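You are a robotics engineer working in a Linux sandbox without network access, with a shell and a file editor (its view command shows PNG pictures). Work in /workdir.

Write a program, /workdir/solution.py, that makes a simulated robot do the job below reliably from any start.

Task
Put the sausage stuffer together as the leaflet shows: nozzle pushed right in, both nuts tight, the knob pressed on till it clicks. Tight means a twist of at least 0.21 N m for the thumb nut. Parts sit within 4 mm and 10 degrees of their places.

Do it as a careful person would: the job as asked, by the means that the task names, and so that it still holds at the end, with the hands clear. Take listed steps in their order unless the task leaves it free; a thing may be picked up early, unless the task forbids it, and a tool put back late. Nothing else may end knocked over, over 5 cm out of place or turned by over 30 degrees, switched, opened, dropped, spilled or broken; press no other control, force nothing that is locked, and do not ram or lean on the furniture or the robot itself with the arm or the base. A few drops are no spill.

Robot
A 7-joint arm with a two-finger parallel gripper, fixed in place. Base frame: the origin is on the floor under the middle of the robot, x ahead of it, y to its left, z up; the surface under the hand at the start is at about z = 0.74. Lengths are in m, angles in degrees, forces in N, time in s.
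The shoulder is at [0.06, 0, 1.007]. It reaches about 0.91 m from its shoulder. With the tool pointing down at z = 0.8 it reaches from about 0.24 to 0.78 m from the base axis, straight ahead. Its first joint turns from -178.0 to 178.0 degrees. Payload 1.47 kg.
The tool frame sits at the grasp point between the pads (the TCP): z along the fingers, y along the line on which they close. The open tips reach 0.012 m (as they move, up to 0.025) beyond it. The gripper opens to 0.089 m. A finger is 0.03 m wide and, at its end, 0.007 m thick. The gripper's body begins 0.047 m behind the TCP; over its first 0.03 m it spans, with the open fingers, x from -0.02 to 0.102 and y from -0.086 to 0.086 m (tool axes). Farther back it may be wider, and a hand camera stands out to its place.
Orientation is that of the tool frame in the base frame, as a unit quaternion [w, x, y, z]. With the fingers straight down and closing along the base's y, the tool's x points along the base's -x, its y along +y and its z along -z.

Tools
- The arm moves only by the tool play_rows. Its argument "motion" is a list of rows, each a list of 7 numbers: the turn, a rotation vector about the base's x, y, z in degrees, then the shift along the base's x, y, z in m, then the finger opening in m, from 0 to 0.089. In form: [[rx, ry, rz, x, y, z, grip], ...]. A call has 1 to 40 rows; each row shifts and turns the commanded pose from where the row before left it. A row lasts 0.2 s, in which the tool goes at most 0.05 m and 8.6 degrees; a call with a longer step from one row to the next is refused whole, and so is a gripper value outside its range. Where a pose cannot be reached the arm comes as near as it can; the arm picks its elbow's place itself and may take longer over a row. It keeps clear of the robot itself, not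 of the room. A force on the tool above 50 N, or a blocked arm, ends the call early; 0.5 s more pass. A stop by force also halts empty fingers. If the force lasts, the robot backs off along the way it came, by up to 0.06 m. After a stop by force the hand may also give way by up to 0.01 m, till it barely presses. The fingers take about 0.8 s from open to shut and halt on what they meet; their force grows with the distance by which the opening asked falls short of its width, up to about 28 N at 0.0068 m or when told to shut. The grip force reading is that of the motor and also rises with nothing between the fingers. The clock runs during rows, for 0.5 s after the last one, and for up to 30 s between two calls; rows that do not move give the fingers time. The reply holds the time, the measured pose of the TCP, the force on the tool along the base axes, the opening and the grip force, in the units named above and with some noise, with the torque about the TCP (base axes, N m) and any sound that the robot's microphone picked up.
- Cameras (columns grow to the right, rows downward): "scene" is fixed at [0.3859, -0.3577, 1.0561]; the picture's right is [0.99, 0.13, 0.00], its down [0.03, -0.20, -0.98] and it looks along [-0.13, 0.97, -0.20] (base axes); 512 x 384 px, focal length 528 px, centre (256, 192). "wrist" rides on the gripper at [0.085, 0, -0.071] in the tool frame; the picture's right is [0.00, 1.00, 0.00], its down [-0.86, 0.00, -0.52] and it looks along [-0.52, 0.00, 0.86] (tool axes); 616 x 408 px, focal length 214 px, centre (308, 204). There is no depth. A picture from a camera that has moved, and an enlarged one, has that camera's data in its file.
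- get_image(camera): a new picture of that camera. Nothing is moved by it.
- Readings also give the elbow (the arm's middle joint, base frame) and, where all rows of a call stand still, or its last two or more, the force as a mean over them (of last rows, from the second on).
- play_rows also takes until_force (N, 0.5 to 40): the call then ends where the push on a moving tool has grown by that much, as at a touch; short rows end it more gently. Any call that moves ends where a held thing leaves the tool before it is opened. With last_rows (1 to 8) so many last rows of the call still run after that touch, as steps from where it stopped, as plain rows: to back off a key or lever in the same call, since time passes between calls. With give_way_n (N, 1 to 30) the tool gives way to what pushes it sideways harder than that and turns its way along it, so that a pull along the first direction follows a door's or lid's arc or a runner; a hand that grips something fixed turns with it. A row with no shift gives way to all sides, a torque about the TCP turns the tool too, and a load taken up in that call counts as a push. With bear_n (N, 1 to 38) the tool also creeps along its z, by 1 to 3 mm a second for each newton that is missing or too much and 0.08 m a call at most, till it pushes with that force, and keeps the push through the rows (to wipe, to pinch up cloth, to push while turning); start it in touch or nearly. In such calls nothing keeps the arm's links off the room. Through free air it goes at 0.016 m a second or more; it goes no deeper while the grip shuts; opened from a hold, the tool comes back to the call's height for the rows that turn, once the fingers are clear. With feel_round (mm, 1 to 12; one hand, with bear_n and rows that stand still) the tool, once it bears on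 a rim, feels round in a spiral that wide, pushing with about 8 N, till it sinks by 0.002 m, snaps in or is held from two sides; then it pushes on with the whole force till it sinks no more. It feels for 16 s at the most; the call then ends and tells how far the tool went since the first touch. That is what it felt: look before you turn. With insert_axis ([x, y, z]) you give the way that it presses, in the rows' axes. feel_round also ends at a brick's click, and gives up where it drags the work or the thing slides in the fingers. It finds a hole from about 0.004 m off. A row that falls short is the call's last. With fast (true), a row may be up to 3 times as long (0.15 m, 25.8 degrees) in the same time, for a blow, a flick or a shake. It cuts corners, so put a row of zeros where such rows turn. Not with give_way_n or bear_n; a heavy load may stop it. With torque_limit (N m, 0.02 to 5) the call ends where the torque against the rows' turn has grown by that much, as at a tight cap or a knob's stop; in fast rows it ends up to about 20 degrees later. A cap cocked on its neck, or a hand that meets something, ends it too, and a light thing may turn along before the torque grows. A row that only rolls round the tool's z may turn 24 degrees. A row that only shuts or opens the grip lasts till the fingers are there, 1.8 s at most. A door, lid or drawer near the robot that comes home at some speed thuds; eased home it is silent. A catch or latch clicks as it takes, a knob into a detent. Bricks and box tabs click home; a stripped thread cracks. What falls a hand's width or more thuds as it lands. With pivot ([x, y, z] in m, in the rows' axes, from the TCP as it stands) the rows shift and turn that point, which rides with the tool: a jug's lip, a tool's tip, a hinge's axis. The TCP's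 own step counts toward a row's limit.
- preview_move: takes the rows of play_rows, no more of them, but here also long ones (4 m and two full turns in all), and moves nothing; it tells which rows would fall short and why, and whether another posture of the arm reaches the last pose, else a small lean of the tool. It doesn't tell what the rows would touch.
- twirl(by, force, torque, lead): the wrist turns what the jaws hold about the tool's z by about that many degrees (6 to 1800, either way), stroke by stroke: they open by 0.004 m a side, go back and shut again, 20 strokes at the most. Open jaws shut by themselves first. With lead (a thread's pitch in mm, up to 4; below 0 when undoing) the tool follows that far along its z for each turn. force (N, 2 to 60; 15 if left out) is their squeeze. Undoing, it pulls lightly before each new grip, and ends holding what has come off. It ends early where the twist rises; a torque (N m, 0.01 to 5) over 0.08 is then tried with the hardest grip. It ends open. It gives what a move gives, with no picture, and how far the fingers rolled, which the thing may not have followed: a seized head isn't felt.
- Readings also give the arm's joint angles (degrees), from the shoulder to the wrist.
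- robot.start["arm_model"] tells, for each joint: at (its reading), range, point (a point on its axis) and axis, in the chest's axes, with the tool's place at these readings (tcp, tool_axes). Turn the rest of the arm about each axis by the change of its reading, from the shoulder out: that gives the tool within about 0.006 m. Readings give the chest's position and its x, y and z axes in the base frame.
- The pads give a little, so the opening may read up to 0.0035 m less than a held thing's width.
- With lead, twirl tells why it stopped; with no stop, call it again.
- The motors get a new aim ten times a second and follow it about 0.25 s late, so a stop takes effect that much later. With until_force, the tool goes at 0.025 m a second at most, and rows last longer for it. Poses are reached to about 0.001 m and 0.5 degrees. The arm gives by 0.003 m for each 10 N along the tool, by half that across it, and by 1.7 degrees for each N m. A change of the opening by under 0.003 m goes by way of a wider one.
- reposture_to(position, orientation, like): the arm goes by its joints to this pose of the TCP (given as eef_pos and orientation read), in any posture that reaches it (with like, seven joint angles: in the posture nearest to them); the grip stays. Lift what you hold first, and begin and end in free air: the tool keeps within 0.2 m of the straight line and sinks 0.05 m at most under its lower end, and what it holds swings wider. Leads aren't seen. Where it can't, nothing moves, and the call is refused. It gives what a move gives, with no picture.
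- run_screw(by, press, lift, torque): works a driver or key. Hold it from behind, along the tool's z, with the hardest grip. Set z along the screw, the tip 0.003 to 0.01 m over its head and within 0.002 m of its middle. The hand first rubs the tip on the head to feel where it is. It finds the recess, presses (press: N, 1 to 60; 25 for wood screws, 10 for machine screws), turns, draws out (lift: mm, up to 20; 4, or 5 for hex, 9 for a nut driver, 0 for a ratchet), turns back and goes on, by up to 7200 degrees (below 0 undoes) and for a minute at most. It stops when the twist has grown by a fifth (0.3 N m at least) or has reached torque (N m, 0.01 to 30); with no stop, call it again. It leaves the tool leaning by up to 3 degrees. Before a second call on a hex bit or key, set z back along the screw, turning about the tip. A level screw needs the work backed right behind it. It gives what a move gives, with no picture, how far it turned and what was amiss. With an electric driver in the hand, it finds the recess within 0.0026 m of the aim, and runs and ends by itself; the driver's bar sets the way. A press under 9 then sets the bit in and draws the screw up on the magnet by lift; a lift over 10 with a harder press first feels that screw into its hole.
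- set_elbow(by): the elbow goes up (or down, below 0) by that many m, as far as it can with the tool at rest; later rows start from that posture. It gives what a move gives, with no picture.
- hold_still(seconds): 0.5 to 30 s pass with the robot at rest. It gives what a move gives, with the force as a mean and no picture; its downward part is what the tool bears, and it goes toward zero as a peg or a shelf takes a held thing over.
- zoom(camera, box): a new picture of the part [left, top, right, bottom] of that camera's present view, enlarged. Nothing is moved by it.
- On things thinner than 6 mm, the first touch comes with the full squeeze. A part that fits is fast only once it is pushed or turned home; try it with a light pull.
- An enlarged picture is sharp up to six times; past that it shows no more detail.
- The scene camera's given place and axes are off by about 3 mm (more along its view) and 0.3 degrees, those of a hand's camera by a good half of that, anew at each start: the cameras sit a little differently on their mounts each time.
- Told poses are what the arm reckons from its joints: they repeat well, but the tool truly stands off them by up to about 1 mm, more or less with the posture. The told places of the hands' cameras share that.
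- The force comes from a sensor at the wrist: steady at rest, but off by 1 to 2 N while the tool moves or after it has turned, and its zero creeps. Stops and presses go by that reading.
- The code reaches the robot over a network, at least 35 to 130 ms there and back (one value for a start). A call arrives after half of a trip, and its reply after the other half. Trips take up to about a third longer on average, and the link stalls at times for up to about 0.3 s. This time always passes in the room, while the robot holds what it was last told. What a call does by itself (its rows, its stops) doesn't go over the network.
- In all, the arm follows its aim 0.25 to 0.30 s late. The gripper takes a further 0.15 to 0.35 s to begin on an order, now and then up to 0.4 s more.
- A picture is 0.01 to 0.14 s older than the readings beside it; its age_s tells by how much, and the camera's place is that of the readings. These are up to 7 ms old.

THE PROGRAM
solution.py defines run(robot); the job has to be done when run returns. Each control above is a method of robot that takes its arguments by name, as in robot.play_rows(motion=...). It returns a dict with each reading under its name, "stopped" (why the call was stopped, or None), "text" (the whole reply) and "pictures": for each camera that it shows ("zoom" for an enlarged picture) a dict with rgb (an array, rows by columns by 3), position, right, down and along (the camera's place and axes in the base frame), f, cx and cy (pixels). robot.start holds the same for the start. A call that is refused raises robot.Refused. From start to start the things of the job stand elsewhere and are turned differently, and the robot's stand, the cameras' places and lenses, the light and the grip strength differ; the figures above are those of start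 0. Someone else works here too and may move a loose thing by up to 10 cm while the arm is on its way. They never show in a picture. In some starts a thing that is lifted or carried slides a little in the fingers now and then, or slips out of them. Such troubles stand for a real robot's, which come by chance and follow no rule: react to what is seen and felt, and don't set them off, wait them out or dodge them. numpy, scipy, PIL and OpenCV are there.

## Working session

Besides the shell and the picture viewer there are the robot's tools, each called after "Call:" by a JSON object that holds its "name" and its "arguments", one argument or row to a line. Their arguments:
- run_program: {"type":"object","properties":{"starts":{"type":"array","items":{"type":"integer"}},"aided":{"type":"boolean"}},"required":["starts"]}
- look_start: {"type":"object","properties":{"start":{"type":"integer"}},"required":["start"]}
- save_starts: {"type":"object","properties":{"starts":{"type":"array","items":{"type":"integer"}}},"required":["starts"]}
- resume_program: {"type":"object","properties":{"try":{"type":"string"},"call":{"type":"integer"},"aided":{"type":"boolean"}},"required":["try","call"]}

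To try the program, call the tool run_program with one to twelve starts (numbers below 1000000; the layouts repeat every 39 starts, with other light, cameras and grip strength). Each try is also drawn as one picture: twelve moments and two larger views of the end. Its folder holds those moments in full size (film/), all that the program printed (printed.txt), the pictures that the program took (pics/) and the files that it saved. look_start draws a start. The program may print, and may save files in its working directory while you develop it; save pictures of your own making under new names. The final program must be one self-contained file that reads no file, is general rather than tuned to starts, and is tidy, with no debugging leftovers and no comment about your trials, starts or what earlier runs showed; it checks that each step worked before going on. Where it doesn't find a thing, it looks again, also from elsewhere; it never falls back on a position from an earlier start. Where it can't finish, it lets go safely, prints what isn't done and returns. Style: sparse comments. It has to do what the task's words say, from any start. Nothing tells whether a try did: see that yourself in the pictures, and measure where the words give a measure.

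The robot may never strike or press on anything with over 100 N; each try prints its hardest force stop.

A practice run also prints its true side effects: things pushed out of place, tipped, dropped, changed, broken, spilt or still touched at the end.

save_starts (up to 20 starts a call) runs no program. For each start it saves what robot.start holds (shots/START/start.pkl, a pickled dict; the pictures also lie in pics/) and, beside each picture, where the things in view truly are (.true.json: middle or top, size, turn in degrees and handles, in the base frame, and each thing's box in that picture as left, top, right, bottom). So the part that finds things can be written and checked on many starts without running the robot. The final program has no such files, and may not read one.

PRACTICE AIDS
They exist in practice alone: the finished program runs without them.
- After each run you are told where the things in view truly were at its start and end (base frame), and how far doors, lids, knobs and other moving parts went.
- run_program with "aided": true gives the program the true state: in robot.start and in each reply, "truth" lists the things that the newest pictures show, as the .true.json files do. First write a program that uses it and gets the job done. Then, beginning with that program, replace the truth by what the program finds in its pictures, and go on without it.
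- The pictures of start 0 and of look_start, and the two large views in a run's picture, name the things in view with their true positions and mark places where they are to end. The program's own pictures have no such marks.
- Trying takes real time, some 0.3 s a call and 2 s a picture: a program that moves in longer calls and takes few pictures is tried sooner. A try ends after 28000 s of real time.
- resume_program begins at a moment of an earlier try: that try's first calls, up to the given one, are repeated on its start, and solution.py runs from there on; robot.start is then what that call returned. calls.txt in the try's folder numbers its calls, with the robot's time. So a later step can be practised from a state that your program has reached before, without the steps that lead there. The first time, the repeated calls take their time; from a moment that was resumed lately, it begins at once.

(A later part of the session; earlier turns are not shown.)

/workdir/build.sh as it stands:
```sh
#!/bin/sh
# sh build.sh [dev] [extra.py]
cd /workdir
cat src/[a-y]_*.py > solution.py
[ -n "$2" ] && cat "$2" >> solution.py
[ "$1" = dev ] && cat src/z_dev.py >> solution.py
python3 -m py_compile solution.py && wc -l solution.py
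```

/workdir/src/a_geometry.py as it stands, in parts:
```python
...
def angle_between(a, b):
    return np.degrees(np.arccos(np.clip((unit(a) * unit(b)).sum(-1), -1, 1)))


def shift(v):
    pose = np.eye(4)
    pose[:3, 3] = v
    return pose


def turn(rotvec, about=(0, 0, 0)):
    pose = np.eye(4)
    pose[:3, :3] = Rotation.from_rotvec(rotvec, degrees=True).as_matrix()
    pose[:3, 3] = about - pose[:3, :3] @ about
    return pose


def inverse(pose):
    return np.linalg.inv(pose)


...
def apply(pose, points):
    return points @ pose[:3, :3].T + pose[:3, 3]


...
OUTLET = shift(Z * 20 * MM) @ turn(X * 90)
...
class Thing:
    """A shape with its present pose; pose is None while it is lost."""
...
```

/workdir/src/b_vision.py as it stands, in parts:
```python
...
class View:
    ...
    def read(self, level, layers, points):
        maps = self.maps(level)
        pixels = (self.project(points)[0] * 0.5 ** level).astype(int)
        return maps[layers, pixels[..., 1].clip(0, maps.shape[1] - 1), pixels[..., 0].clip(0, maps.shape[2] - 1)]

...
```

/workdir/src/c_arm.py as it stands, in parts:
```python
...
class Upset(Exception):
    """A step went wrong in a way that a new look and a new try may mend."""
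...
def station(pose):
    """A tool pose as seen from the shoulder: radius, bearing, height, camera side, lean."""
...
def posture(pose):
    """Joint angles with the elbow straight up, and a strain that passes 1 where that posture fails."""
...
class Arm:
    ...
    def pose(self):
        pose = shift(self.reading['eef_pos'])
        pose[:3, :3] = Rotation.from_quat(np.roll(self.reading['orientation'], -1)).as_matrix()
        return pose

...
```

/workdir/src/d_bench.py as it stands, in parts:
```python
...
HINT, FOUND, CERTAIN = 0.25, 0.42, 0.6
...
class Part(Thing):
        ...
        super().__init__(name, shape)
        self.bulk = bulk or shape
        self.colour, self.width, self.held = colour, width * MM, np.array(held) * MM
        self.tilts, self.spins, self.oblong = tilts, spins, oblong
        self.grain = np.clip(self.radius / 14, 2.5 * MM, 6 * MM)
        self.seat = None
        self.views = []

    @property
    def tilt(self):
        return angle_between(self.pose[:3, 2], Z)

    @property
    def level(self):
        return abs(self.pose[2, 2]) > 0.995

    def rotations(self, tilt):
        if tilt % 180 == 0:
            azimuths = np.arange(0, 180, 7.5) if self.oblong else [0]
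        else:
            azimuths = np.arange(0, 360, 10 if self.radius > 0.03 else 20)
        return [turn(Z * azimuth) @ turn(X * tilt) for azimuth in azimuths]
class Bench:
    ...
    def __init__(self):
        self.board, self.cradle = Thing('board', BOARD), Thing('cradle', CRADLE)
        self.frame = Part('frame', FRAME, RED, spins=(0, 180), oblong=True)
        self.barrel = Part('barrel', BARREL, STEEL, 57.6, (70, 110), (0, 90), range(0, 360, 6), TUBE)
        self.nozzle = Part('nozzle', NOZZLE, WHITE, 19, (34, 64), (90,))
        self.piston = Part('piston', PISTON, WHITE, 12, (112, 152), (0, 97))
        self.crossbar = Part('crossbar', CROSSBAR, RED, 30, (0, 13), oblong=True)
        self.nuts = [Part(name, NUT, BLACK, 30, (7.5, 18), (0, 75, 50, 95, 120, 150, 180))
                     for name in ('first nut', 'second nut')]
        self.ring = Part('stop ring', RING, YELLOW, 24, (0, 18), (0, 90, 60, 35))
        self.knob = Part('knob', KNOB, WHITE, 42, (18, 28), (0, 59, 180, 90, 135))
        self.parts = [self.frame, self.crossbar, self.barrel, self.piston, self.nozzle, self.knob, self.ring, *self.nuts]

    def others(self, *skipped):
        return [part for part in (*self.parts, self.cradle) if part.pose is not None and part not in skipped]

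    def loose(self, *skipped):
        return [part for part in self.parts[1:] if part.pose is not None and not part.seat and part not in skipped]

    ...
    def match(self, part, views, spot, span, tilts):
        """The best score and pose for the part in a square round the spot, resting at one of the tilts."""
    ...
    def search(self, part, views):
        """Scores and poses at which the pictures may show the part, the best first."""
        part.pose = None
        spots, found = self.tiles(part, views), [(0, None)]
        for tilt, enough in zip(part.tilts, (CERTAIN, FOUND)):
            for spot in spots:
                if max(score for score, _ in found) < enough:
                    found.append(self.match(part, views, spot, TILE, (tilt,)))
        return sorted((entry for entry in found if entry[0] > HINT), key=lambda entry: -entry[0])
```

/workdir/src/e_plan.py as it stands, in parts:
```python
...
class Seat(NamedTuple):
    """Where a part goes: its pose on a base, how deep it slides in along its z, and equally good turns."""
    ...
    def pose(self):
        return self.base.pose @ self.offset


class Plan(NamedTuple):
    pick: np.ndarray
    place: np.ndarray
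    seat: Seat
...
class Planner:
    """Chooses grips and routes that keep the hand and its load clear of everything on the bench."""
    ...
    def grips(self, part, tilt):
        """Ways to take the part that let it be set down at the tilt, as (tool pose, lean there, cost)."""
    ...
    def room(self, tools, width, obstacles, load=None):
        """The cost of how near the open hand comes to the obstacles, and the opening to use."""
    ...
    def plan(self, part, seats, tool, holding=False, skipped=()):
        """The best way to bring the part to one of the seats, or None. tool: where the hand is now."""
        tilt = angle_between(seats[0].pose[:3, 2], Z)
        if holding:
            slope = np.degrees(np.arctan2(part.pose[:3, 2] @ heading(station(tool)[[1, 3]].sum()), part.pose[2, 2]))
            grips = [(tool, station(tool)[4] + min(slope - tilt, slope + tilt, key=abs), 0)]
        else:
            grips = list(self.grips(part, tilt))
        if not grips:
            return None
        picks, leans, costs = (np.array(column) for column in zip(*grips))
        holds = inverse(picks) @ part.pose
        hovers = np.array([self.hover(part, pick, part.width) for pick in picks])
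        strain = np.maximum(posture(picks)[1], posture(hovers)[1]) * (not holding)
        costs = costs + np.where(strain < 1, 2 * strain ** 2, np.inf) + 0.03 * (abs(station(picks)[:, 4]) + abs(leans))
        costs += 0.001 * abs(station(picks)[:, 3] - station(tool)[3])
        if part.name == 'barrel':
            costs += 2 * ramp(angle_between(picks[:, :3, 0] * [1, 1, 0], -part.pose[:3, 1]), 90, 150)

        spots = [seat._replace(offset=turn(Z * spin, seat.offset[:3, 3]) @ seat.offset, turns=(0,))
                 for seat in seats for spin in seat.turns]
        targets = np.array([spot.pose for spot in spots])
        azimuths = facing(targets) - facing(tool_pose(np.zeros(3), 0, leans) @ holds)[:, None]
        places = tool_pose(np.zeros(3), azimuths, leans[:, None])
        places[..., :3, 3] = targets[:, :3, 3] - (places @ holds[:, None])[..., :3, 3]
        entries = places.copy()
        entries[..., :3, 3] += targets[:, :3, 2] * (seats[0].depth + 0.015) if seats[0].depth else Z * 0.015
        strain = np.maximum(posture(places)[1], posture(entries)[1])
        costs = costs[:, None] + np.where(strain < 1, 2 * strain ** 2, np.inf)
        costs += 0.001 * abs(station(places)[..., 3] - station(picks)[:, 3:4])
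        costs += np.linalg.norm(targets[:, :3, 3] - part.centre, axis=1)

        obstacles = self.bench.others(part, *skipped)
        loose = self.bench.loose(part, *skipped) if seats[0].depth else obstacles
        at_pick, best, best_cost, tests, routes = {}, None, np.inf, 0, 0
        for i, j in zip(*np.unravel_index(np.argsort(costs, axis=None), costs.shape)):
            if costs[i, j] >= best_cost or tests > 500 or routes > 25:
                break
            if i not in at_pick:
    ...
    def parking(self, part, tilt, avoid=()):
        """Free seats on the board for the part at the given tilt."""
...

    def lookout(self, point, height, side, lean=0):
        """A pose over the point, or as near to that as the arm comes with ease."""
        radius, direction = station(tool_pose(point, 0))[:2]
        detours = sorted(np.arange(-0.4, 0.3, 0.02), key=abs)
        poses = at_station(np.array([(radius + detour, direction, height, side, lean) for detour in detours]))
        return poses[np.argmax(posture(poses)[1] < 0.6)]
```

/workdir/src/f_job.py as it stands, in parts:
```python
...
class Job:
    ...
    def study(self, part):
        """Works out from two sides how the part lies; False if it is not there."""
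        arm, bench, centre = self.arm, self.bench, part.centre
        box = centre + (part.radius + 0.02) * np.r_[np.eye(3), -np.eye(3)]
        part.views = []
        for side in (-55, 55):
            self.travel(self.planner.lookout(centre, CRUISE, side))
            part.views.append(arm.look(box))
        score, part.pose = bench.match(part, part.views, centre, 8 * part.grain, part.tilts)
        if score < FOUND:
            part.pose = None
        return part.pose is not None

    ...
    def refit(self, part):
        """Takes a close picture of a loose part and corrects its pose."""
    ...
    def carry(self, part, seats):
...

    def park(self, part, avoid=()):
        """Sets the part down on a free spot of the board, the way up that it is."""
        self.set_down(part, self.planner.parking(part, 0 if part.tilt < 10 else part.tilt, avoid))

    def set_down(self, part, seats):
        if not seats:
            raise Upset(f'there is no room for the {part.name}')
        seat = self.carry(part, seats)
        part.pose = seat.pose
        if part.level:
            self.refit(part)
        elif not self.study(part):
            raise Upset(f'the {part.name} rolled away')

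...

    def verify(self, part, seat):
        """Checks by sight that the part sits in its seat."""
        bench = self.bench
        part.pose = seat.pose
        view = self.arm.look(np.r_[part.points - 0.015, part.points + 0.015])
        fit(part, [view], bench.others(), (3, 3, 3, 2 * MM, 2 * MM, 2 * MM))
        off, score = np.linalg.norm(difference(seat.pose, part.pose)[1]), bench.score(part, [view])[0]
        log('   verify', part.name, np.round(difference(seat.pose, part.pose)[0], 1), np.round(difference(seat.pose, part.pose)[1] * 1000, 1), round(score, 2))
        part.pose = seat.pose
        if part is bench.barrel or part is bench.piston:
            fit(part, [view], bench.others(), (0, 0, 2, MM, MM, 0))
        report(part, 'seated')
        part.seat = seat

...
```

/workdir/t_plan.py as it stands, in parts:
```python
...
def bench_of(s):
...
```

```bash
cd /workdir; cat > t.py <<'E'
from t_plan import *
b=bench_of(22); pl=Planner(b); fr=b.frame; p=b.crossbar
for q,seat in [(b.barrel,Seat(fr,shift(Z*.014),.014,(0,))),(b.nozzle,Seat(b.barrel,OUTLET@shift(Z*.0335),.018,(0,))),(b.piston,Seat(b.barrel,shift(Z*.004),.106))]:
    q.pose=seat.pose;q.seat=seat
print(p.pose.round(3))
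for g,l,c in pl.grips(p,0):
    print(station(g).round(2),l,c,posture(g)[1].round(2),pl.room([g],p.width,[b.frame,b.barrel,b.piston,b.nozzle],p))
b=bench_of(17); pl=Planner(b); p=b.ring
print(p.pose.round(3),apply(inverse(b.board.pose),p.centre))
for g,l,c in pl.grips(p,0):
    print(station(g).round(2),round(l),round(c,1),posture(g)[1].round(2),pl.room([g],p.width,b.others(p),p))
E
python3 t.py
```

```text
[[ 0.927  0.375  0.     0.206]
 [-0.375  0.927  0.     0.424]
 [ 0.     0.     1.     0.754]
 [ 0.     0.     0.     1.   ]]
[  0.45  71.     0.78 -93.     0.  ] 0.0 0.44444444444444464 0.0 (inf, None)
[  0.45  71.1    0.78 -93.1   10.  ] 10.0 1.1666666666666665 0.0 (inf, None)
[  0.45  70.9    0.78 -92.9  -10.  ] -10.0 1.1666666666666665 0.0 (inf, None)
[  0.45  71.2    0.78 -93.2   20.  ] 20.0 1.1666666666666665 0.0 (inf, None)
[  0.45  70.8    0.78 -92.8  -20.  ] -20.0 1.1666666666666665 0.0 (inf, None)
[  0.45  71.3    0.79 -93.3   30.  ] 30.0 1.1666666666666665 0.0 (inf, None)
[  0.45  70.7    0.79 -92.7  -30.  ] -30.0 1.1666666666666665 0.0 (inf, None)
[ 0.45 71.    0.78 87.    0.  ] 0.0 0.44444444444444464 0.0 (inf, None)
[ 0.45 70.9   0.78 87.1  10.  ] 10.0 1.1666666666666665 0.0 (inf, None)
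[  0.45  71.1    0.78  86.9  -10.  ] -10.0 1.1666666666666665 0.0 (inf, None)
[ 0.45 70.8   0.78 87.2  20.  ] 20.0 1.1666666666666665 0.0 (inf, None)
[  0.45  71.2    0.78  86.8  -20.  ] -20.0 1.1666666666666665 0.0 (inf, None)
[ 0.45 70.7   0.79 87.3  30.  ] 30.0 1.1666666666666665 0.0 (inf, None)
[  0.45  71.3    0.79  86.7  -30.  ] -30.0 1.1666666666666665 0.0 (inf, None)
[[ 0.    -0.    -1.     0.248]
 [-0.     1.    -0.     0.228]
 [ 1.     0.     0.     0.751]
 [ 0.     0.     0.     1.   ]] [-0.138 -0.161 -0.003]
```

```bash
cd /workdir; python3 - <<'E'
p='src/e_plan.py'; s=open(p).read()
s=s.replace('''        costs += 0.001 * abs(station(picks)[:, 3] - station(tool)[3])
''','''        costs += 0.001 * (abs(station(picks)[:, 3] - station(tool)[3]) + 1.5 * abs(station(picks)[:, 3]))
''')
s=s.replace('''        costs += 0.001 * abs(station(places)[..., 3] - station(picks)[:, 3:4])
''','''        costs += 0.001 * (abs(station(places)[..., 3] - station(picks)[:, 3:4]) + abs(station(places)[..., 3]))
''')
s=s.replace('''        spots = [seat._replace(offset=turn(Z * spin, seat.offset[:3, 3]) @ seat.offset, turns=(0,))
                 for seat in seats for spin in seat.turns]
''','''        spots = [seat.turned(spin) for seat in seats for spin in seat.turns]
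''')
s=s.replace('''        return self.base.pose @ self.offset

''','''        return self.base.pose @ self.offset

    def turned(self, spin):
        return self._replace(offset=turn(Z * spin, self.offset[:3, 3]) @ self.offset, turns=(0,))

''')
s=s.replace('''    def lookout(self''','''    def stages(self, part, seats, tool):
        """Seats on the board from which the part, left the way up that it is, can be brought to the seats."""
        now, found = part.pose, []
        for seat, spin in product(self.parking(part, part.resting_tilt)[:3], range(0, 360, 30)):
            part.pose = seat.turned(spin).pose
            if len(found) < 8 and self.plan(part, seats, tool, skipped=self.bench.loose()):
                found.append(seat.turned(spin))
        part.pose = now
        return found

    def within_grasp(self, part, obstacles):
        return any(posture(pose)[1] < 1 and self.room([pose], part.width, obstacles)[0] < 1
                   for pose, _, _ in self.grips(part, part.resting_tilt))

    def lookout(self''')
s=s.replace("        tilt = angle_between(seats[0].pose[:3, 2], Z)\n","        if not seats:\n            return None\n        tilt = angle_between(seats[0].pose[:3, 2], Z)\n")
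open(p,'w').write(s)

p='src/d_bench.py'; s=open(p).read()
s=s.replace('''    @property
    def level(self):''','''    @property
    def resting_tilt(self):
        return min(self.tilts, key=lambda tilt: abs(tilt - self.tilt))

    @property
    def level(self):''')
s=s.replace("(0, 75, 50, 95, 120, 150, 180))","(0, 90, 47, 180))").replace("(0, 90, 60, 35))","(0, 90))").replace("(0, 59, 180, 90, 135))","(0, 59, 180, 90))")
s=s.replace("        for tilt, enough in zip(part.tilts, (CERTAIN, FOUND)):","        for tilt, enough in zip(part.tilts, (CERTAIN, FOUND, FOUND, FOUND)):")
open(p,'w').write(s)

p='src/f_job.py'; s=open(p).read()
a=s.index("    def park(self"); b=s.index("    def verify(self")
s=s[:a]+'''    def bring(self, part, seats):
        """Carries the part to a seat, by way of another spot if no one grip will do."""
        if not self.planner.plan(part, seats, self.arm.aim, skipped=self.bench.loose()):
            self.settle(part, self.carry(part, self.planner.stages(part, seats, self.arm.aim)))
        return self.carry(part, seats)

    def settle(self, part, seat):
        """Sees how a part that was set down on the board has come to rest."""
        part.pose = seat.pose
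        if part.level:
            self.refit(part)
        elif not self.study(part):
            raise Upset(f'the {part.name} rolled away')

    def park(self, part, avoid=()):
        self.settle(part, self.carry(part, self.planner.parking(part, part.resting_tilt, avoid)))

    def make_room(self, part, seat):
        """Moves away the parts that could not be taken any more with this one in its seat."""
        bench = self.bench
        built = [*bench.others(*bench.loose()), Thing(part.name, part.shape, seat.pose)]
        for other in bench.loose(part):
            if np.linalg.norm(other.centre - bench.frame.centre) < 0.22 and not self.planner.within_grasp(other, built):
                self.park(other)

    # ------------------------------------------------------------ the steps

    def install(self, part, seat):
        self.make_room(part, seat)
        if part.tilts[0] == 0 and part.tilt > 10:
            self.settle(part, self.bring(part, self.planner.parking(part, 0)))
        self.verify(part, self.bring(part, [seat]))

'''+s[b:]
s=s.replace('''        score, part.pose = bench.match(part, part.views, centre, 8 * part.grain, part.tilts)''','''        score, part.pose = bench.match(part, part.views, centre, 8 * part.grain, (*part.tilts, 68, 112))''')
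open(p,'w').write(s)
E
sh build.sh dev; python3 t_plan.py 0 3 11
```

```text
1469 solution.py
0 barrel BLOCKED NONE 1s | nozzle BLOCKED 0.70/140/-10>0.54/160/-10 o16 0s | piston 0.50/6/0>0.61/-2/0 o20 0s | ossbar 0.59/-75/-0>0.61/-107/-0 o20 0s | st nut 0.50/-25/0>0.60/-22/0 o20 0s | second nut TIPPED no | p ring 0.44/-1/0>0.61/7/-0 o20 0s | knob 0.44/-2/0>0.61/-2/-0 o20 0s
3 barrel 0.70/16/10>0.66/-92/10 o20 0s | nozzle 0.74/142/-10>0.58/162/-10 o16 0s | piston 0.59/4/10>0.66/-3/10 o20 1s | ossbar 0.69/-14/0>0.66/74/0 o20 0s | first nut TIPPED [   0.43 -174.65  -10.  ]>[   0.53 -125.79   47.  ] | nd nut 0.57/6/10>0.68/-8/10 o20 0s | p ring 0.50/-32/10>0.66/-14/10 o20 0s | knob 0.49/-43/10>0.66/-10/10 o20 0s
11 barrel 0.30/71/10>0.38/86/10 o20 0s | nozzle 0.48/132/0>0.30/163/0 o10 0s | piston 0.40/10/0>0.38/6/-0 o20 0s | ossbar 0.45/-0/-0>0.38/76/-0 o20 0s | st nut 0.26/6/0>0.37/9/-0 o20 0s | nd nut 0.31/2/-0>0.40/-14/-0 o20 0s | p ring 0.20/-8/-10>0.38/-14/-10 o20 0s | knob 0.35/2/-0>0.38/1/-0 o20 0s
```

Call:
{"name": "run_program", "arguments": {
  "starts": [11,19,22,0],
  "aided": true
}}

```text
start 11: the program ran to its end; ended at 223 s after 81 calls; force stops 0; side effects: none; picture: runs/017_start11/film.png
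truly, at the start (base frame, m): stuffer barrel middle [0.295, 0.167, 0.809], turned -85.0 degrees; stuffer nozzle middle [0.386, 0.36, 0.771], turned -90.0 degrees; stuffer piston middle [0.454, -0.067, 0.837], turned -170.0 degrees; stuffer crossbar middle [0.453, -0.225, 0.76], turned 150.0 degrees; stop ring middle [0.253, 0.028, 0.763], turned 90.0 degrees; thumb nut middle [0.3, -0.092, 0.763], turned 107.0 degrees; thumb nut middle [0.32, -0.161, 0.763], turned 6.0 degrees; palm knob middle [0.298, -0.252, 0.771], turned 30.0 degrees; stuffer frame middle [0.43, 0.09, 0.83], turned -90.0 degrees; long blue board middle [0.4, 0.09, 0.756], turned -90.0 degrees
truly, at the end (base frame, m): stuffer barrel middle [0.295, 0.167, 0.809], turned -85.0 degrees; stuffer nozzle middle [0.386, 0.36, 0.771], turned -90.0 degrees; stuffer piston middle [0.454, -0.067, 0.837], turned -170.0 degrees; stuffer crossbar middle [0.453, -0.225, 0.76], turned 150.0 degrees; stop ring middle [0.253, 0.028, 0.763], turned 90.0 degrees; thumb nut middle [0.3, -0.092, 0.763], turned 107.0 degrees; thumb nut middle [0.32, -0.161, 0.763], turned 6.0 degrees; palm knob middle [0.298, -0.252, 0.771], turned 30.0 degrees
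trying again: the barrel is not where it was
trying again: the barrel is not where it was
trying again: the barrel is not where it was
trying again: the barrel is not where it was
trying again: the barrel is not where it was
trying again: the barrel is not where it was
stopped: too many tries; the barrel is not on; the nozzle is not on; the piston is not on; the crossbar is not on; the first nut is not on; the first nut is not tight; the second nut is not on; the second nut is not tight; the stop ring is not on; the knob is not on; the knob has not clicked

start 19: the program ran to its end; ended at 832 s after 310 calls; force stops 0; side effects: none; picture: runs/017_start19/film.png
truly, at the start (base frame, m): stuffer barrel middle [0.272, 0.213, 0.809], turned -168.0 degrees; stuffer nozzle middle [0.386, 0.41, 0.771], turned -90.0 degrees; stuffer piston middle [0.381, -0.24, 0.837], turned -136.0 degrees; stuffer crossbar middle [0.272, 0.068, 0.76], turned -95.0 degrees; stop ring middle [0.42, 0.311, 0.763], turned 28.0 degrees; thumb nut middle [0.337, 0.074, 0.763], turned -173.0 degrees; thumb nut middle [0.254, -0.083, 0.763], turned -145.0 degrees; palm knob middle [0.257, -0.163, 0.771], turned -88.0 degrees; stuffer frame middle [0.43, 0.14, 0.83], turned -90.0 degrees; long blue board middle [0.4, 0.14, 0.756], turned -90.0 degrees; sausage stuffer leaflet middle [0.672, 0.086, 0.873], turned -90.0 degrees
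truly, at the end (base frame, m): stuffer barrel middle [0.418, 0.14, 0.823], turned -90.0 degrees; stuffer nozzle middle [0.352, 0.14, 0.784], turned -89.0 degrees; stuffer piston middle [0.43, 0.14, 0.856], turned -76.0 degrees; stuffer crossbar middle [0.43, 0.14, 0.885], turned -91.0 degrees; stop ring middle [0.429, 0.14, 0.901], turned 11.0 degrees; thumb nut middle [0.43, 0.204, 0.901], turned 13.0 degrees; thumb nut middle [0.43, 0.076, 0.901], turned -145.0 degrees; palm knob middle [0.43, 0.14, 0.943], turned -29.0 degrees; stuffer frame middle [0.43, 0.14, 0.83], turned -90.0 degrees; long blue board middle [0.4, 0.14, 0.756], turned -90.0 degrees; sausage stuffer leaflet middle [0.672, 0.086, 0.873], turned -90.0 degrees
trying again: the barrel is not where it was
done

start 22: the program ran to its end; ended at 61 s after 29 calls; force stops 0; side effects: none; picture: runs/017_start22/film.png
truly, at the start (base frame, m): stuffer barrel middle [0.24, 0.643, 0.809], turned -20.0 degrees; stuffer nozzle middle [0.089, 0.669, 0.771], turned -45.0 degrees; stuffer piston middle [0.309, 0.272, 0.837], turned -153.0 degrees; stuffer crossbar middle [0.206, 0.424, 0.76], turned -22.0 degrees; stop ring middle [0.04, 0.541, 0.763], turned -155.0 degrees; thumb nut middle [0.4, 0.262, 0.763], turned -71.0 degrees; thumb nut middle [0.448, 0.202, 0.763], turned -63.0 degrees; palm knob middle [0.495, 0.157, 0.771], turned 134.0 degrees; long blue board middle [0.29, 0.488, 0.756], turned -45.0 degrees; stuffer frame middle [0.311, 0.509, 0.83], turned -45.0 degrees
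truly, at the end (base frame, m): stuffer barrel middle [0.24, 0.643, 0.809], turned -20.0 degrees; stuffer nozzle middle [0.089, 0.669, 0.771], turned -45.0 degrees; stuffer piston middle [0.309, 0.272, 0.837], turned -153.0 degrees; stuffer crossbar middle [0.206, 0.424, 0.76], turned -22.0 degrees; stop ring middle [0.04, 0.541, 0.763], turned -155.0 degrees; thumb nut middle [0.4, 0.262, 0.763], turned -71.0 degrees; thumb nut middle [0.448, 0.202, 0.763], turned -63.0 degrees; palm knob middle [0.495, 0.157, 0.771], turned 134.0 degrees; stuffer frame middle [0.311, 0.509, 0.83], turned -45.0 degrees; long blue board middle [0.29, 0.488, 0.756], turned -45.0 degrees; sausage stuffer leaflet middle [0.481, 0.679, 0.873], turned -45.0 degrees
trying again: the barrel cannot be reached
trying again: the barrel cannot be reached
trying again: the barrel cannot be reached
trying again: the barrel cannot be reached
trying again: the barrel cannot be reached
trying again: the barrel cannot be reached
stopped: too many tries; the barrel is not on; the nozzle is not on; the piston is not on; the crossbar is not on; the first nut is not on; the first nut is not tight; the second nut is not on; the second nut is not tight; the stop ring is not on; the knob is not on; the knob has not clicked

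start 0: the program ran to its end; ended at 656 s after 317 calls; force stops 0; side effects: none; picture: runs/017_start0/film.png
truly, at the start (base frame, m): stuffer barrel middle [0.275, 0.678, 0.809], turned -20.0 degrees; stuffer nozzle middle [0.125, 0.704, 0.771], turned -45.0 degrees; stuffer piston middle [0.237, 0.469, 0.837], turned 75.0 degrees; stuffer crossbar middle [0.481, 0.413, 0.76], turned 149.0 degrees; stop ring middle [0.271, 0.383, 0.763], turned 6.0 degrees; thumb nut middle [0.345, 0.41, 0.763], turned 86.0 degrees; thumb nut middle [0.326, 0.283, 0.754], turned -45.0 degrees; palm knob middle [0.431, 0.236, 0.771], turned 105.0 degrees; stuffer frame middle [0.346, 0.544, 0.83], turned -45.0 degrees
truly, at the end (base frame, m): stuffer barrel middle [0.338, 0.538, 0.823], turned -48.0 degrees; stuffer nozzle middle [0.289, 0.494, 0.784], turned -47.0 degrees; stuffer piston middle [0.346, 0.546, 0.856], turned 61.0 degrees; stuffer crossbar middle [0.346, 0.545, 0.885], turned 135.0 degrees; stop ring middle [0.271, 0.383, 0.763], turned 6.0 degrees; thumb nut middle [0.392, 0.499, 0.901], turned 78.0 degrees; thumb nut middle [0.326, 0.283, 0.754], turned -45.0 degrees; palm knob middle [0.431, 0.236, 0.771], turned 105.0 degrees; stuffer frame middle [0.347, 0.545, 0.83], turned -45.0 degrees; long blue board middle [0.325, 0.523, 0.756], turned -45.0 degrees; sausage stuffer leaflet middle [0.529, 0.71, 0.873], turned -43.0 degrees
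trying again: the barrel is not where it was
trying again: the second nut is not where it was
trying again: the part slipped out of the fingers
trying again: the second nut cannot be reached
trying again: the second nut cannot be reached
trying again: the second nut cannot be reached
trying again: the second nut cannot be reached
trying again: the second nut cannot be reached
trying again: the second nut cannot be reached
stopped: too many tries; the second nut is not on; the second nut is not tight; the stop ring is not on; the knob is not on; the knob has not clicked
```

```bash
cd /workdir
grep -v '^  #' runs/017_start19/log.txt | cut -c1-170; grep -n 'twirl\|tighten\|press' runs/017_start19/log.txt | cut -c1-330 | tail -42
```

```text
STEP the barrel is not on
   @ barrel before pick c=[327.3 264.9 809. ] tilt=0.0 yaw=-166.3 ERR=[ 0.3  0.9 -0. ] true tilt=0 yaw=-167.0
   ref barrel [-0.3  0.3  0.3] [-0.1  0.3  1.8]
   hold barrel [-0.1 -0.5  0.1] [-0.6 -0.1 -1. ]
   hold barrel [ 0.2 -0.6  0.1] [-1.1  0.9 -1.3]
   @ frame as base c=[429.5 141.3 830.5] tilt=0.0 yaw=-90.0 ERR=[-0.5  1.3  0.5] true tilt=0 yaw=-90.0
   hold barrel [-0.   0.1 -0.1] [0.2 0.5 0.2]
   short barrel 11.3
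   hold barrel [-0.  -0.1  0.1] [ 0.2  0.1 -0.2]
   @ frame as base c=[429.4 141.4 830.5] tilt=0.0 yaw=-90.1 ERR=[-0.6  1.4  0.5] true tilt=0 yaw=-90.0
   short barrel 1.5
   verify barrel [-0.2  0.  -0. ] [0.3 0.2 0.1] 0.63
   @ barrel seated c=[418.5 141.9 823. ] tilt=0.0 yaw=-89.7 ERR=[0.5 1.9 0. ] true tilt=0 yaw=-90.0
STEP the nozzle is not on
   @ nozzle before pick c=[385.4 410.7 769.8] tilt=90.0 yaw=-89.9 ERR=[-0.6  0.7 -1.2] true tilt=90 yaw=-90.0
   ref nozzle [-0.  -1.1  0.2] [-1.1  1.3 -0.5]
   hold nozzle [-0.1  4.1 -2. ] [0.6 2.8 2.5]
   hold nozzle [ 0.1 -0.4  1.3] [ 0.3 -1.6 -1.7]
   @ barrel as base c=[420.3 141.6 823. ] tilt=0.0 yaw=-89.3 ERR=[2.3 1.6 0. ] true tilt=0 yaw=-90.0
   hold nozzle [-0.  -2.9  0.4] [-0.2 -0.6 -1.2]
   short nozzle 21.5
   hold nozzle [-0.  -0.9  0.2] [-0.2 -0.4 -0.1]
   @ barrel as base c=[419.3 141.6 823. ] tilt=0.0 yaw=-88.9 ERR=[0.3 1.6 0. ] true tilt=0 yaw=-90.0
   short nozzle 1.0
   verify nozzle [-0.   0.2 -0.5] [-1.   0.4 -2.3] 0.86
   @ nozzle seated c=[353.3 140.4 788.1] tilt=90.0 yaw=-88.9 ERR=[-0.7  0.4  3.1] true tilt=94 yaw=-89.0
STEP the piston is not on
   @ piston before pick c=[ 381.1 -238.1  837.5] tilt=0.0 yaw=0.0 ERR=[0.1 1.9 0.5] true tilt=0 yaw=-136.0
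   ref piston [-0.5 -2.2 -0. ] [-1.7 -0.3  2.2]
   hold piston [-0.   0.1  0. ] [-0.2 -0.1  0.3]
   hold piston [ 0.1 -0.5  0. ] [0.9 0.3 0.8]
   @ barrel as base c=[419.3 141.4 823. ] tilt=0.0 yaw=-89.8 ERR=[0.3 1.4 0. ] true tilt=0 yaw=-90.0
   short piston -0.7
   verify piston [ 0.1 -0.5  0. ] [0.5 0.9 0.2] 0.71
   @ piston seated c=[429.7 141.9 855.5] tilt=0.0 yaw=60.2 ERR=[-0.3  0.9 -0.5] true tilt=0 yaw=-76.0
STEP the crossbar is not on
   @ crossbar before pick c=[272.2  69.4 760.5] tilt=0.0 yaw=85.0 ERR=[0.2 1.4 0.5] true tilt=0 yaw=-95.0
   ref crossbar [ 0.1 -0.  -0. ] [ 0.3  0.5 -0.2]
   hold crossbar [-0.  0. -0.] [-0.1  0.2  0.6]
   hold crossbar [-0.1  0.2  0. ] [0.9 0.1 0.2]
   @ frame as base c=[430.1 141.1 830.5] tilt=0.0 yaw=-90.6 ERR=[0.1 1.1 0.5] true tilt=0 yaw=-90.0
   hold crossbar [0.1 2.8 0.1] [0.4 0.4 0.2]
   short crossbar 25.0
   hold crossbar [-0.2  0.3 -0.2] [-0.2 -0.1  0.5]
   @ frame as base c=[428.9 140.6 830.5] tilt=0.0 yaw=-90.9 ERR=[-1.1  0.6  0.5] true tilt=0 yaw=-90.0
   short crossbar -0.4
   verify crossbar [ 0.  -0.1  0.3] [ 0.8  0.1 -0.2] 0.86
   @ crossbar seated c=[428.9 140.6 885.5] tilt=0.0 yaw=89.1 ERR=[-1.1  0.6  0.5] true tilt=0 yaw=-91.0
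STEP the first nut is not on
   @ first nut before pick c=[254.8 -81.4 763. ] tilt=0.0 yaw=-0.0 ERR=[0.8 1.6 0. ] true tilt=0 yaw=-145.0
   ref first nut [-0.6  1.7  0.1] [ 0.6 -1.5 -0.8]
   hold first nut [ 0.2 10.  -0. ] [ 0.9 -0.9  4.5]
   hold first nut [ 0.4  0.7 -0.2] [-0.5 -0.1  1.1]
   @ frame as base c=[429.8 141.3 830.5] tilt=0.0 yaw=-90.1 ERR=[-0.2  1.3  0.5] true tilt=0 yaw=-90.0
   short first nut -0.4
   verify first nut [-0.6 -0.2  0. ] [ 0.2 -1.3  1.4] 0.37
   @ first nut seated c=[429.7  77.3 909. ] tilt=0.0 yaw=29.9 ERR=[-3.3  0.3 -1. ] true tilt=24 yaw=-116.0
STEP the first nut is not tight
STEP the second nut is not on
   @ second nut before pick c=[336.3  75.4 763. ] tilt=0.0 yaw=-0.0 ERR=[-0.7  1.4  0. ] true tilt=0 yaw=-173.0
   ref second nut [ 0.4 -0.4  0. ] [-0.7  1.3  0.8]
   hold second nut [-0.   0.6  0.2] [ 0.3  0.3 -0.6]
   hold second nut [ -0.2 -22.6  -0. ] [-1.3 -0.4 -0.6]
   @ frame as base c=[429.2 141.  830.5] tilt=0.0 yaw=-90.3 ERR=[-0.8  1.   0.5] true tilt=0 yaw=-90.0
   hold second nut [ 0.1 -6.1  0.1] [-2.4  0.1  1. ]
   short second nut 5.3
   hold second nut [0. 2. 0.] [ 1.  -0.2 -0.3]
   @ frame as base c=[429.6 141.5 830.5] tilt=0.0 yaw=-90.0 ERR=[-0.4  1.5  0.5] true tilt=0 yaw=-90.0
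   hold second nut [ 0.3 -0.2  0.1] [-0.3  0.1  0.5]
   short second nut 8.0
   verify second nut [-1.4  0.5 -0. ] [ 0.5 -2.6  1.2] 0.83
   @ second nut seated c=[429.6 205.5 909. ] tilt=0.0 yaw=-60.0 ERR=[-1.4  4.5 -1. ] true tilt=23 yaw=129.0
STEP the second nut is not tight
STEP the stop ring is not on
   @ stop ring before pick c=[419.7 311.8 762.9] tilt=0.0 yaw=0.0 ERR=[-0.3  0.8 -0.1] true tilt=0 yaw=28.0
   ref stop ring [-0.5  5.5  0.1] [-4.7 -0.5  7.6]
   hold stop ring [-0.1  0.5  0. ] [-2.   0.2  2.7]
   hold stop ring [-0.3  0.1 -0.1] [-0.8 -0.2  0. ]
   @ piston as base c=[429.3 141.9 855.5] tilt=0.0 yaw=59.2 ERR=[-0.7  0.9 -0.5] true tilt=0 yaw=-76.0
   hold stop ring [-0.5 12.1 -0.1] [1.2 0.3 3.7]
   short stop ring 26.8
   hold stop ring [ 0.2 -0.9 -0.2] [ 2.6 -0.2 -7.8]
   @ piston as base c=[429.3 141.1 855.5] tilt=0.0 yaw=59.2 ERR=[-0.7  1.1 -0.5] true tilt=0 yaw=-75.0
   hold stop ring [-0.3 -5.5 -0.1] [-3.4  0.1  4.9]
   short stop ring 18.0
   verify stop ring [-0.3 -1.1  0. ] [-0.6 -0.3 -0.3] 0.88
   @ stop ring seated c=[429.3 141.1 900.9] tilt=0.0 yaw=-15.8 ERR=[ 0.3  1.1 -0.1] true tilt=0 yaw=11.0
STEP the knob is not on
   @ knob before pick c=[ 257.2 -161.3  771. ] tilt=0.0 yaw=0.0 ERR=[0.2 1.7 0. ] true tilt=0 yaw=-88.0
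   ref knob [ 0.3  0.1 -0. ] [-0.8 -1.3  0.2]
   hold knob [ 0.3 -0.1 -0. ] [ 0.1 -0.2 -0.2]
   hold knob [ 0.2  0.  -0. ] [ 1.5 -0.2 -0.2]
   @ piston as base c=[429.3 141.4 855.5] tilt=0.0 yaw=59.2 ERR=[ 0.3  1.4 -0.5] true tilt=0 yaw=-76.0
   short knob -2.8
   verify knob [ 0.1 -0.   0. ] [ 0.8  0.5 -2.4] 0.88
   @ knob seated c=[429.2 141.4 946. ] tilt=0.0 yaw=59.2 ERR=[-0.8  0.4  3. ] true tilt=0 yaw=-29.0
STEP the knob has not clicked
235:  #177 tighten<<lambda><attempt t=394/544 p=[0.4295, 0.0769, 0.9251] F=[0.2, -0.6, -0.3] g=0.0435 q=[-73, -57, 69, 135, 53, 82, 175]  fingers rolled: 880.0 strokes: 6
236:  #178 tighten<<lambda><attempt t=396/547 p=[0.4289, 0.0756, 0.9258] F=[0.3, -0.2, -0.2] g=0.0423 q=[-108, -116, 47, 130, 84, 139, 176]  out of reach, approached as far as the arm can: row 8 (row 8: joint 2, 7 at its end (1 is at the shoulder); short by 0.001 m and 3.0 degrees)
237:  #179 feel<tighten<<lambda> t=397/547 p=[0.4284, 0.0747, 0.9257] F=[-0.4, -0.2, -0.1] g=0.0423 q=[-108, -116, 47, 130, 84, 139, 175]  out of reach, approached as far as the arm can: row 1 (row 1: joint 2, 7 at its end (1 is at the shoulder); short by 0.001 m and 8.0 degrees)
238:  #180 place_exactly<tighten<<lambda> t=397/548 p=[0.4278, 0.0738, 0.927] F=[-0.4, -0.1, 0.3] g=0.0423 q=[-108, -116, 47, 130, 84, 139, 176]  out of reach, approached as far as the arm can: row 1 (row 1: joint 2, 7 at its end (1 is at the shoulder); short by 0.002 m and 8.0 degrees)
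239:  #181 place_exactly<tighten<<lambda> t=399/549 p=[0.4289, 0.0755, 0.9257] F=[-0.4, -0.1, 0.2] g=0.0423 q=[-108, -115, 47, 130, 84, 139, 175] 
240:  #182 place_exactly<tighten<<lambda> t=399/549 p=[0.4288, 0.0755, 0.9257] F=[-0.1, 0.1, 0.1] g=0.0423 q=[-108, -115, 47, 130, 84, 139, 175]  out of reach, approached as far as the arm can: row 1 (row 1: joint 2, 7 at its end (1 is at the shoulder); short by 0.004 m and 0.0 degrees)
241:  #183 tighten<<lambda><attempt t=437/613 p=[0.4297, 0.0764, 0.9255] F=[0.3, -0.1, -0.6] g=0.0447 q=[-68, -46, 68, 135, 44, 74, 98] the twist at the wrist rose to the torque asked for fingers rolled: 289.0 strokes: 4 stopped: the twist at the wrist rose to the torque asked for
242:  #184 move<nudge<tighten t=438/614 p=[0.4292, 0.0766, 0.9657] F=[0.3, -0.5, -0.2] g=0.042 q=[-66, -46, 63, 131, 41, 79, 99] 
293:  #220 travel<tighten<<lambda> t=484/680 p=[0.4297, 0.2062, 0.9624] F=[0.3, 0.2, -0.2] g=0.0415 q=[0, -10, 28, 127, 5, 62, -79] 
294:  #221 tighten<<lambda><attempt t=489/684 p=[0.4298, 0.2059, 0.9625] F=[0.0, 0.3, 0.2] g=0.0415 q=[0, -10, 28, 127, 5, 62, -79] 
295:  #222 feel<tighten<<lambda> t=491/687 p=[0.4298, 0.2063, 0.9262] F=[0.1, -0.5, -0.1] g=0.0415 q=[0, -7, 28, 131, 4, 56, -78] 
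296:  #223 place_exactly<tighten<<lambda> t=492/688 p=[0.4299, 0.2062, 0.9266] F=[0.4, -0.2, -0.4] g=0.0415 q=[0, -7, 28, 131, 4, 56, -78] 
297:  #224 place_exactly<tighten<<lambda> t=493/688 p=[0.4292, 0.2052, 0.9267] F=[0.1, -0.2, -0.1] g=0.0415 q=[0, -7, 28, 131, 4, 56, -78] 
298:  #225 place_exactly<tighten<<lambda> t=494/689 p=[0.4309, 0.2054, 0.9276] F=[0.0, -0.2, -0.1] g=0.0415 q=[0, -7, 28, 130, 4, 56, -78] 
299:  #226 tighten<<lambda><attempt t=562/783 p=[0.4289, 0.2039, 0.9277] F=[-0.1, 0.0, -0.2] g=0.0444 q=[-48, -23, 71, 130, 26, 60, 176]  fingers rolled: 1170.0 strokes: 7
300:  #227 tighten<<lambda><attempt t=564/787 p=[0.4295, 0.2048, 0.9264] F=[-0.4, 0.4, 0.2] g=0.0415 q=[-92, -111, 50, 123, 88, 134, 175]  out of reach, approached as far as the arm can: row 10 (row 10: joint 7 at its end (1 is at the shoulder); short by 0.0 m and 5.0 degrees)
301:  #228 feel<tighten<<lambda> t=565/787 p=[0.4295, 0.203, 0.9276] F=[0.2, -0.4, -0.3] g=0.0415 q=[-96, -115, 46, 123, 91, 139, 176]  out of reach, approached as far as the arm can: row 1 (row 1: joint 2, 7 at its end (1 is at the shoulder); short by 0.001 m and 7.0 degrees)
302:  #229 place_exactly<tighten<<lambda> t=566/788 p=[0.4288, 0.2036, 0.9275] F=[0.1, 0.0, -0.3] g=0.0415 q=[-96, -115, 46, 123, 91, 139, 176]  out of reach, approached as far as the arm can: row 1 (row 1: joint 2, 7 at its end (1 is at the shoulder); short by 0.0 m and 8.0 degrees)
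303:  #230 place_exactly<tighten<<lambda> t=567/790 p=[0.4293, 0.2042, 0.9277] F=[0.0, -0.1, -0.3] g=0.0415 q=[-96, -116, 45, 123, 92, 140, 175] 
304:  #231 place_exactly<tighten<<lambda> t=568/791 p=[0.43, 0.2051, 0.9277] F=[0.0, 0.0, -0.2] g=0.0415 q=[-96, -116, 45, 122, 92, 140, 175] 
305:  #232 tighten<<lambda><attempt t=632/862 p=[0.4291, 0.2038, 0.9257] F=[0.6, -0.7, -0.2] g=0.0447 q=[-7, -8, 35, 131, 6, 56, 149]  fingers rolled: 822.0 strokes: 5
306:  #233 tighten<<lambda><attempt t=640/868 p=[0.4289, 0.2039, 0.9252] F=[0.5, -0.8, -0.2] g=0.0415 q=[10, -6, 19, 131, 2, 56, -77] 
307:  #234 feel<tighten<<lambda> t=641/868 p=[0.4289, 0.204, 0.9254] F=[0.0, 0.0, -0.1] g=0.0415 q=[9, -6, 19, 131, 2, 56, -77] 
308:  #235 place_exactly<tighten<<lambda> t=642/869 p=[0.4289, 0.204, 0.9254] F=[-0.1, 0.0, 0.0] g=0.0415 q=[9, -6, 19, 131, 2, 56, -77] 
309:  #236 place_exactly<tighten<<lambda> t=643/869 p=[0.4296, 0.2049, 0.9264] F=[-0.2, 0.3, -0.3] g=0.0415 q=[10, -6, 19, 130, 2, 56, -77] 
310:  #237 place_exactly<tighten<<lambda> t=644/870 p=[0.4294, 0.2061, 0.9252] F=[-0.1, -0.1, -0.3] g=0.0415 q=[10, -6, 19, 130, 2, 56, -76] 
311:  #238 tighten<<lambda><attempt t=709/969 p=[0.4295, 0.2038, 0.9224] F=[0.0, 0.1, 0.0] g=0.0447 q=[5, -6, 23, 131, 4, 55, 152]  fingers rolled: 1130.0 strokes: 7
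312:  #239 tighten<<lambda><attempt t=717/975 p=[0.4294, 0.2035, 0.9227] F=[-0.1, -0.1, -0.3] g=0.0415 q=[18, -6, 11, 131, 2, 55, -76] 
313:  #240 feel<tighten<<lambda> t=718/976 p=[0.4294, 0.2035, 0.9227] F=[0.0, 0.0, 0.0] g=0.0415 q=[18, -6, 11, 131, 2, 55, -76] 
314:  #241 place_exactly<tighten<<lambda> t=719/977 p=[0.4294, 0.2035, 0.9227] F=[0.1, 0.3, 0.1] g=0.0415 q=[18, -6, 11, 131, 2, 55, -76] 
315:  #242 place_exactly<tighten<<lambda> t=720/977 p=[0.4298, 0.2058, 0.9217] F=[0.2, 0.0, -0.2] g=0.0415 q=[18, -6, 11, 131, 2, 54, -76] 
316:  #243 place_exactly<tighten<<lambda> t=721/978 p=[0.4295, 0.2056, 0.9228] F=[0.3, 0.2, 0.3] g=0.0415 q=[18, -6, 11, 131, 2, 55, -76] 
317:  #244 tighten<<lambda><attempt t=738/1008 p=[0.4295, 0.2035, 0.922] F=[0.3, 0.2, 0.2] g=0.0435 q=[9, -6, 20, 131, 3, 55, 94] the twist at the wrist rose to the torque asked for fingers rolled: 182.0 strokes: 3 stopped: the twist at the wrist rose to the torque asked for
318:  #245 move<nudge<tighten t=740/1009 p=[0.4294, 0.2036, 0.9627] F=[0.3, 0.3, -0.3] g=0.0423 q=[9, -9, 19, 127, 4, 62, 94] 
399:  #302 grip<press<<lambda> t=816/1121 p=[0.428, 0.1408, 0.9958] F=[0.0, -0.4, 0.0] g=0.0 q=[12, -15, 8, 128, 2, 68, 5] 
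400:  #303 place_exactly<press<<lambda> t=817/1122 p=[0.4302, 0.1415, 1.002] F=[0.1, -0.1, 0.0] g=0.0 q=[12, -15, 8, 127, 2, 68, 5] 
401:  #304 place_exactly<press<<lambda> t=818/1122 p=[0.4283, 0.1414, 1.002] F=[-0.1, -0.4, 0.4] g=0.0 q=[12, -16, 8, 127, 2, 69, 5] 
402:  #305 place_exactly<press<<lambda> t=819/1123 p=[0.43, 0.1414, 1.003] F=[-0.3, 0.0, -0.1] g=0.0 q=[12, -15, 8, 127, 2, 69, 5] 
403:  #306 feel<press<<lambda> t=825/1130 p=[0.4308, 0.1412, 0.9842] F=[-0.2, -0.4, 1.3] g=0.0 q=[12, -14, 8, 129, 2, 66, 5] stopped in row 28: the force on the tool changed by as much as was ask
404:  #307 feel<press<<lambda> t=829/1137 p=[0.4308, 0.1414, 0.9839] F=[-4.5, -2.9, 20.5] g=0.0 q=[12, -15, 8, 129, 2, 65, 5] 
405:  #308 feel<press<<lambda> t=829/1139 p=[0.4309, 0.1414, 0.9839] F=[-4.4, -2.8, 20.9] g=0.0 q=[12, -15, 8, 129, 2, 65, 5] 
406:  #309 move<nudge<press t=831/1142 p=[0.4289, 0.141, 1.0225] F=[0.0, 0.0, 0.2] g=0.0 q=[12, -16, 8, 124, 2, 72, 4] 
```

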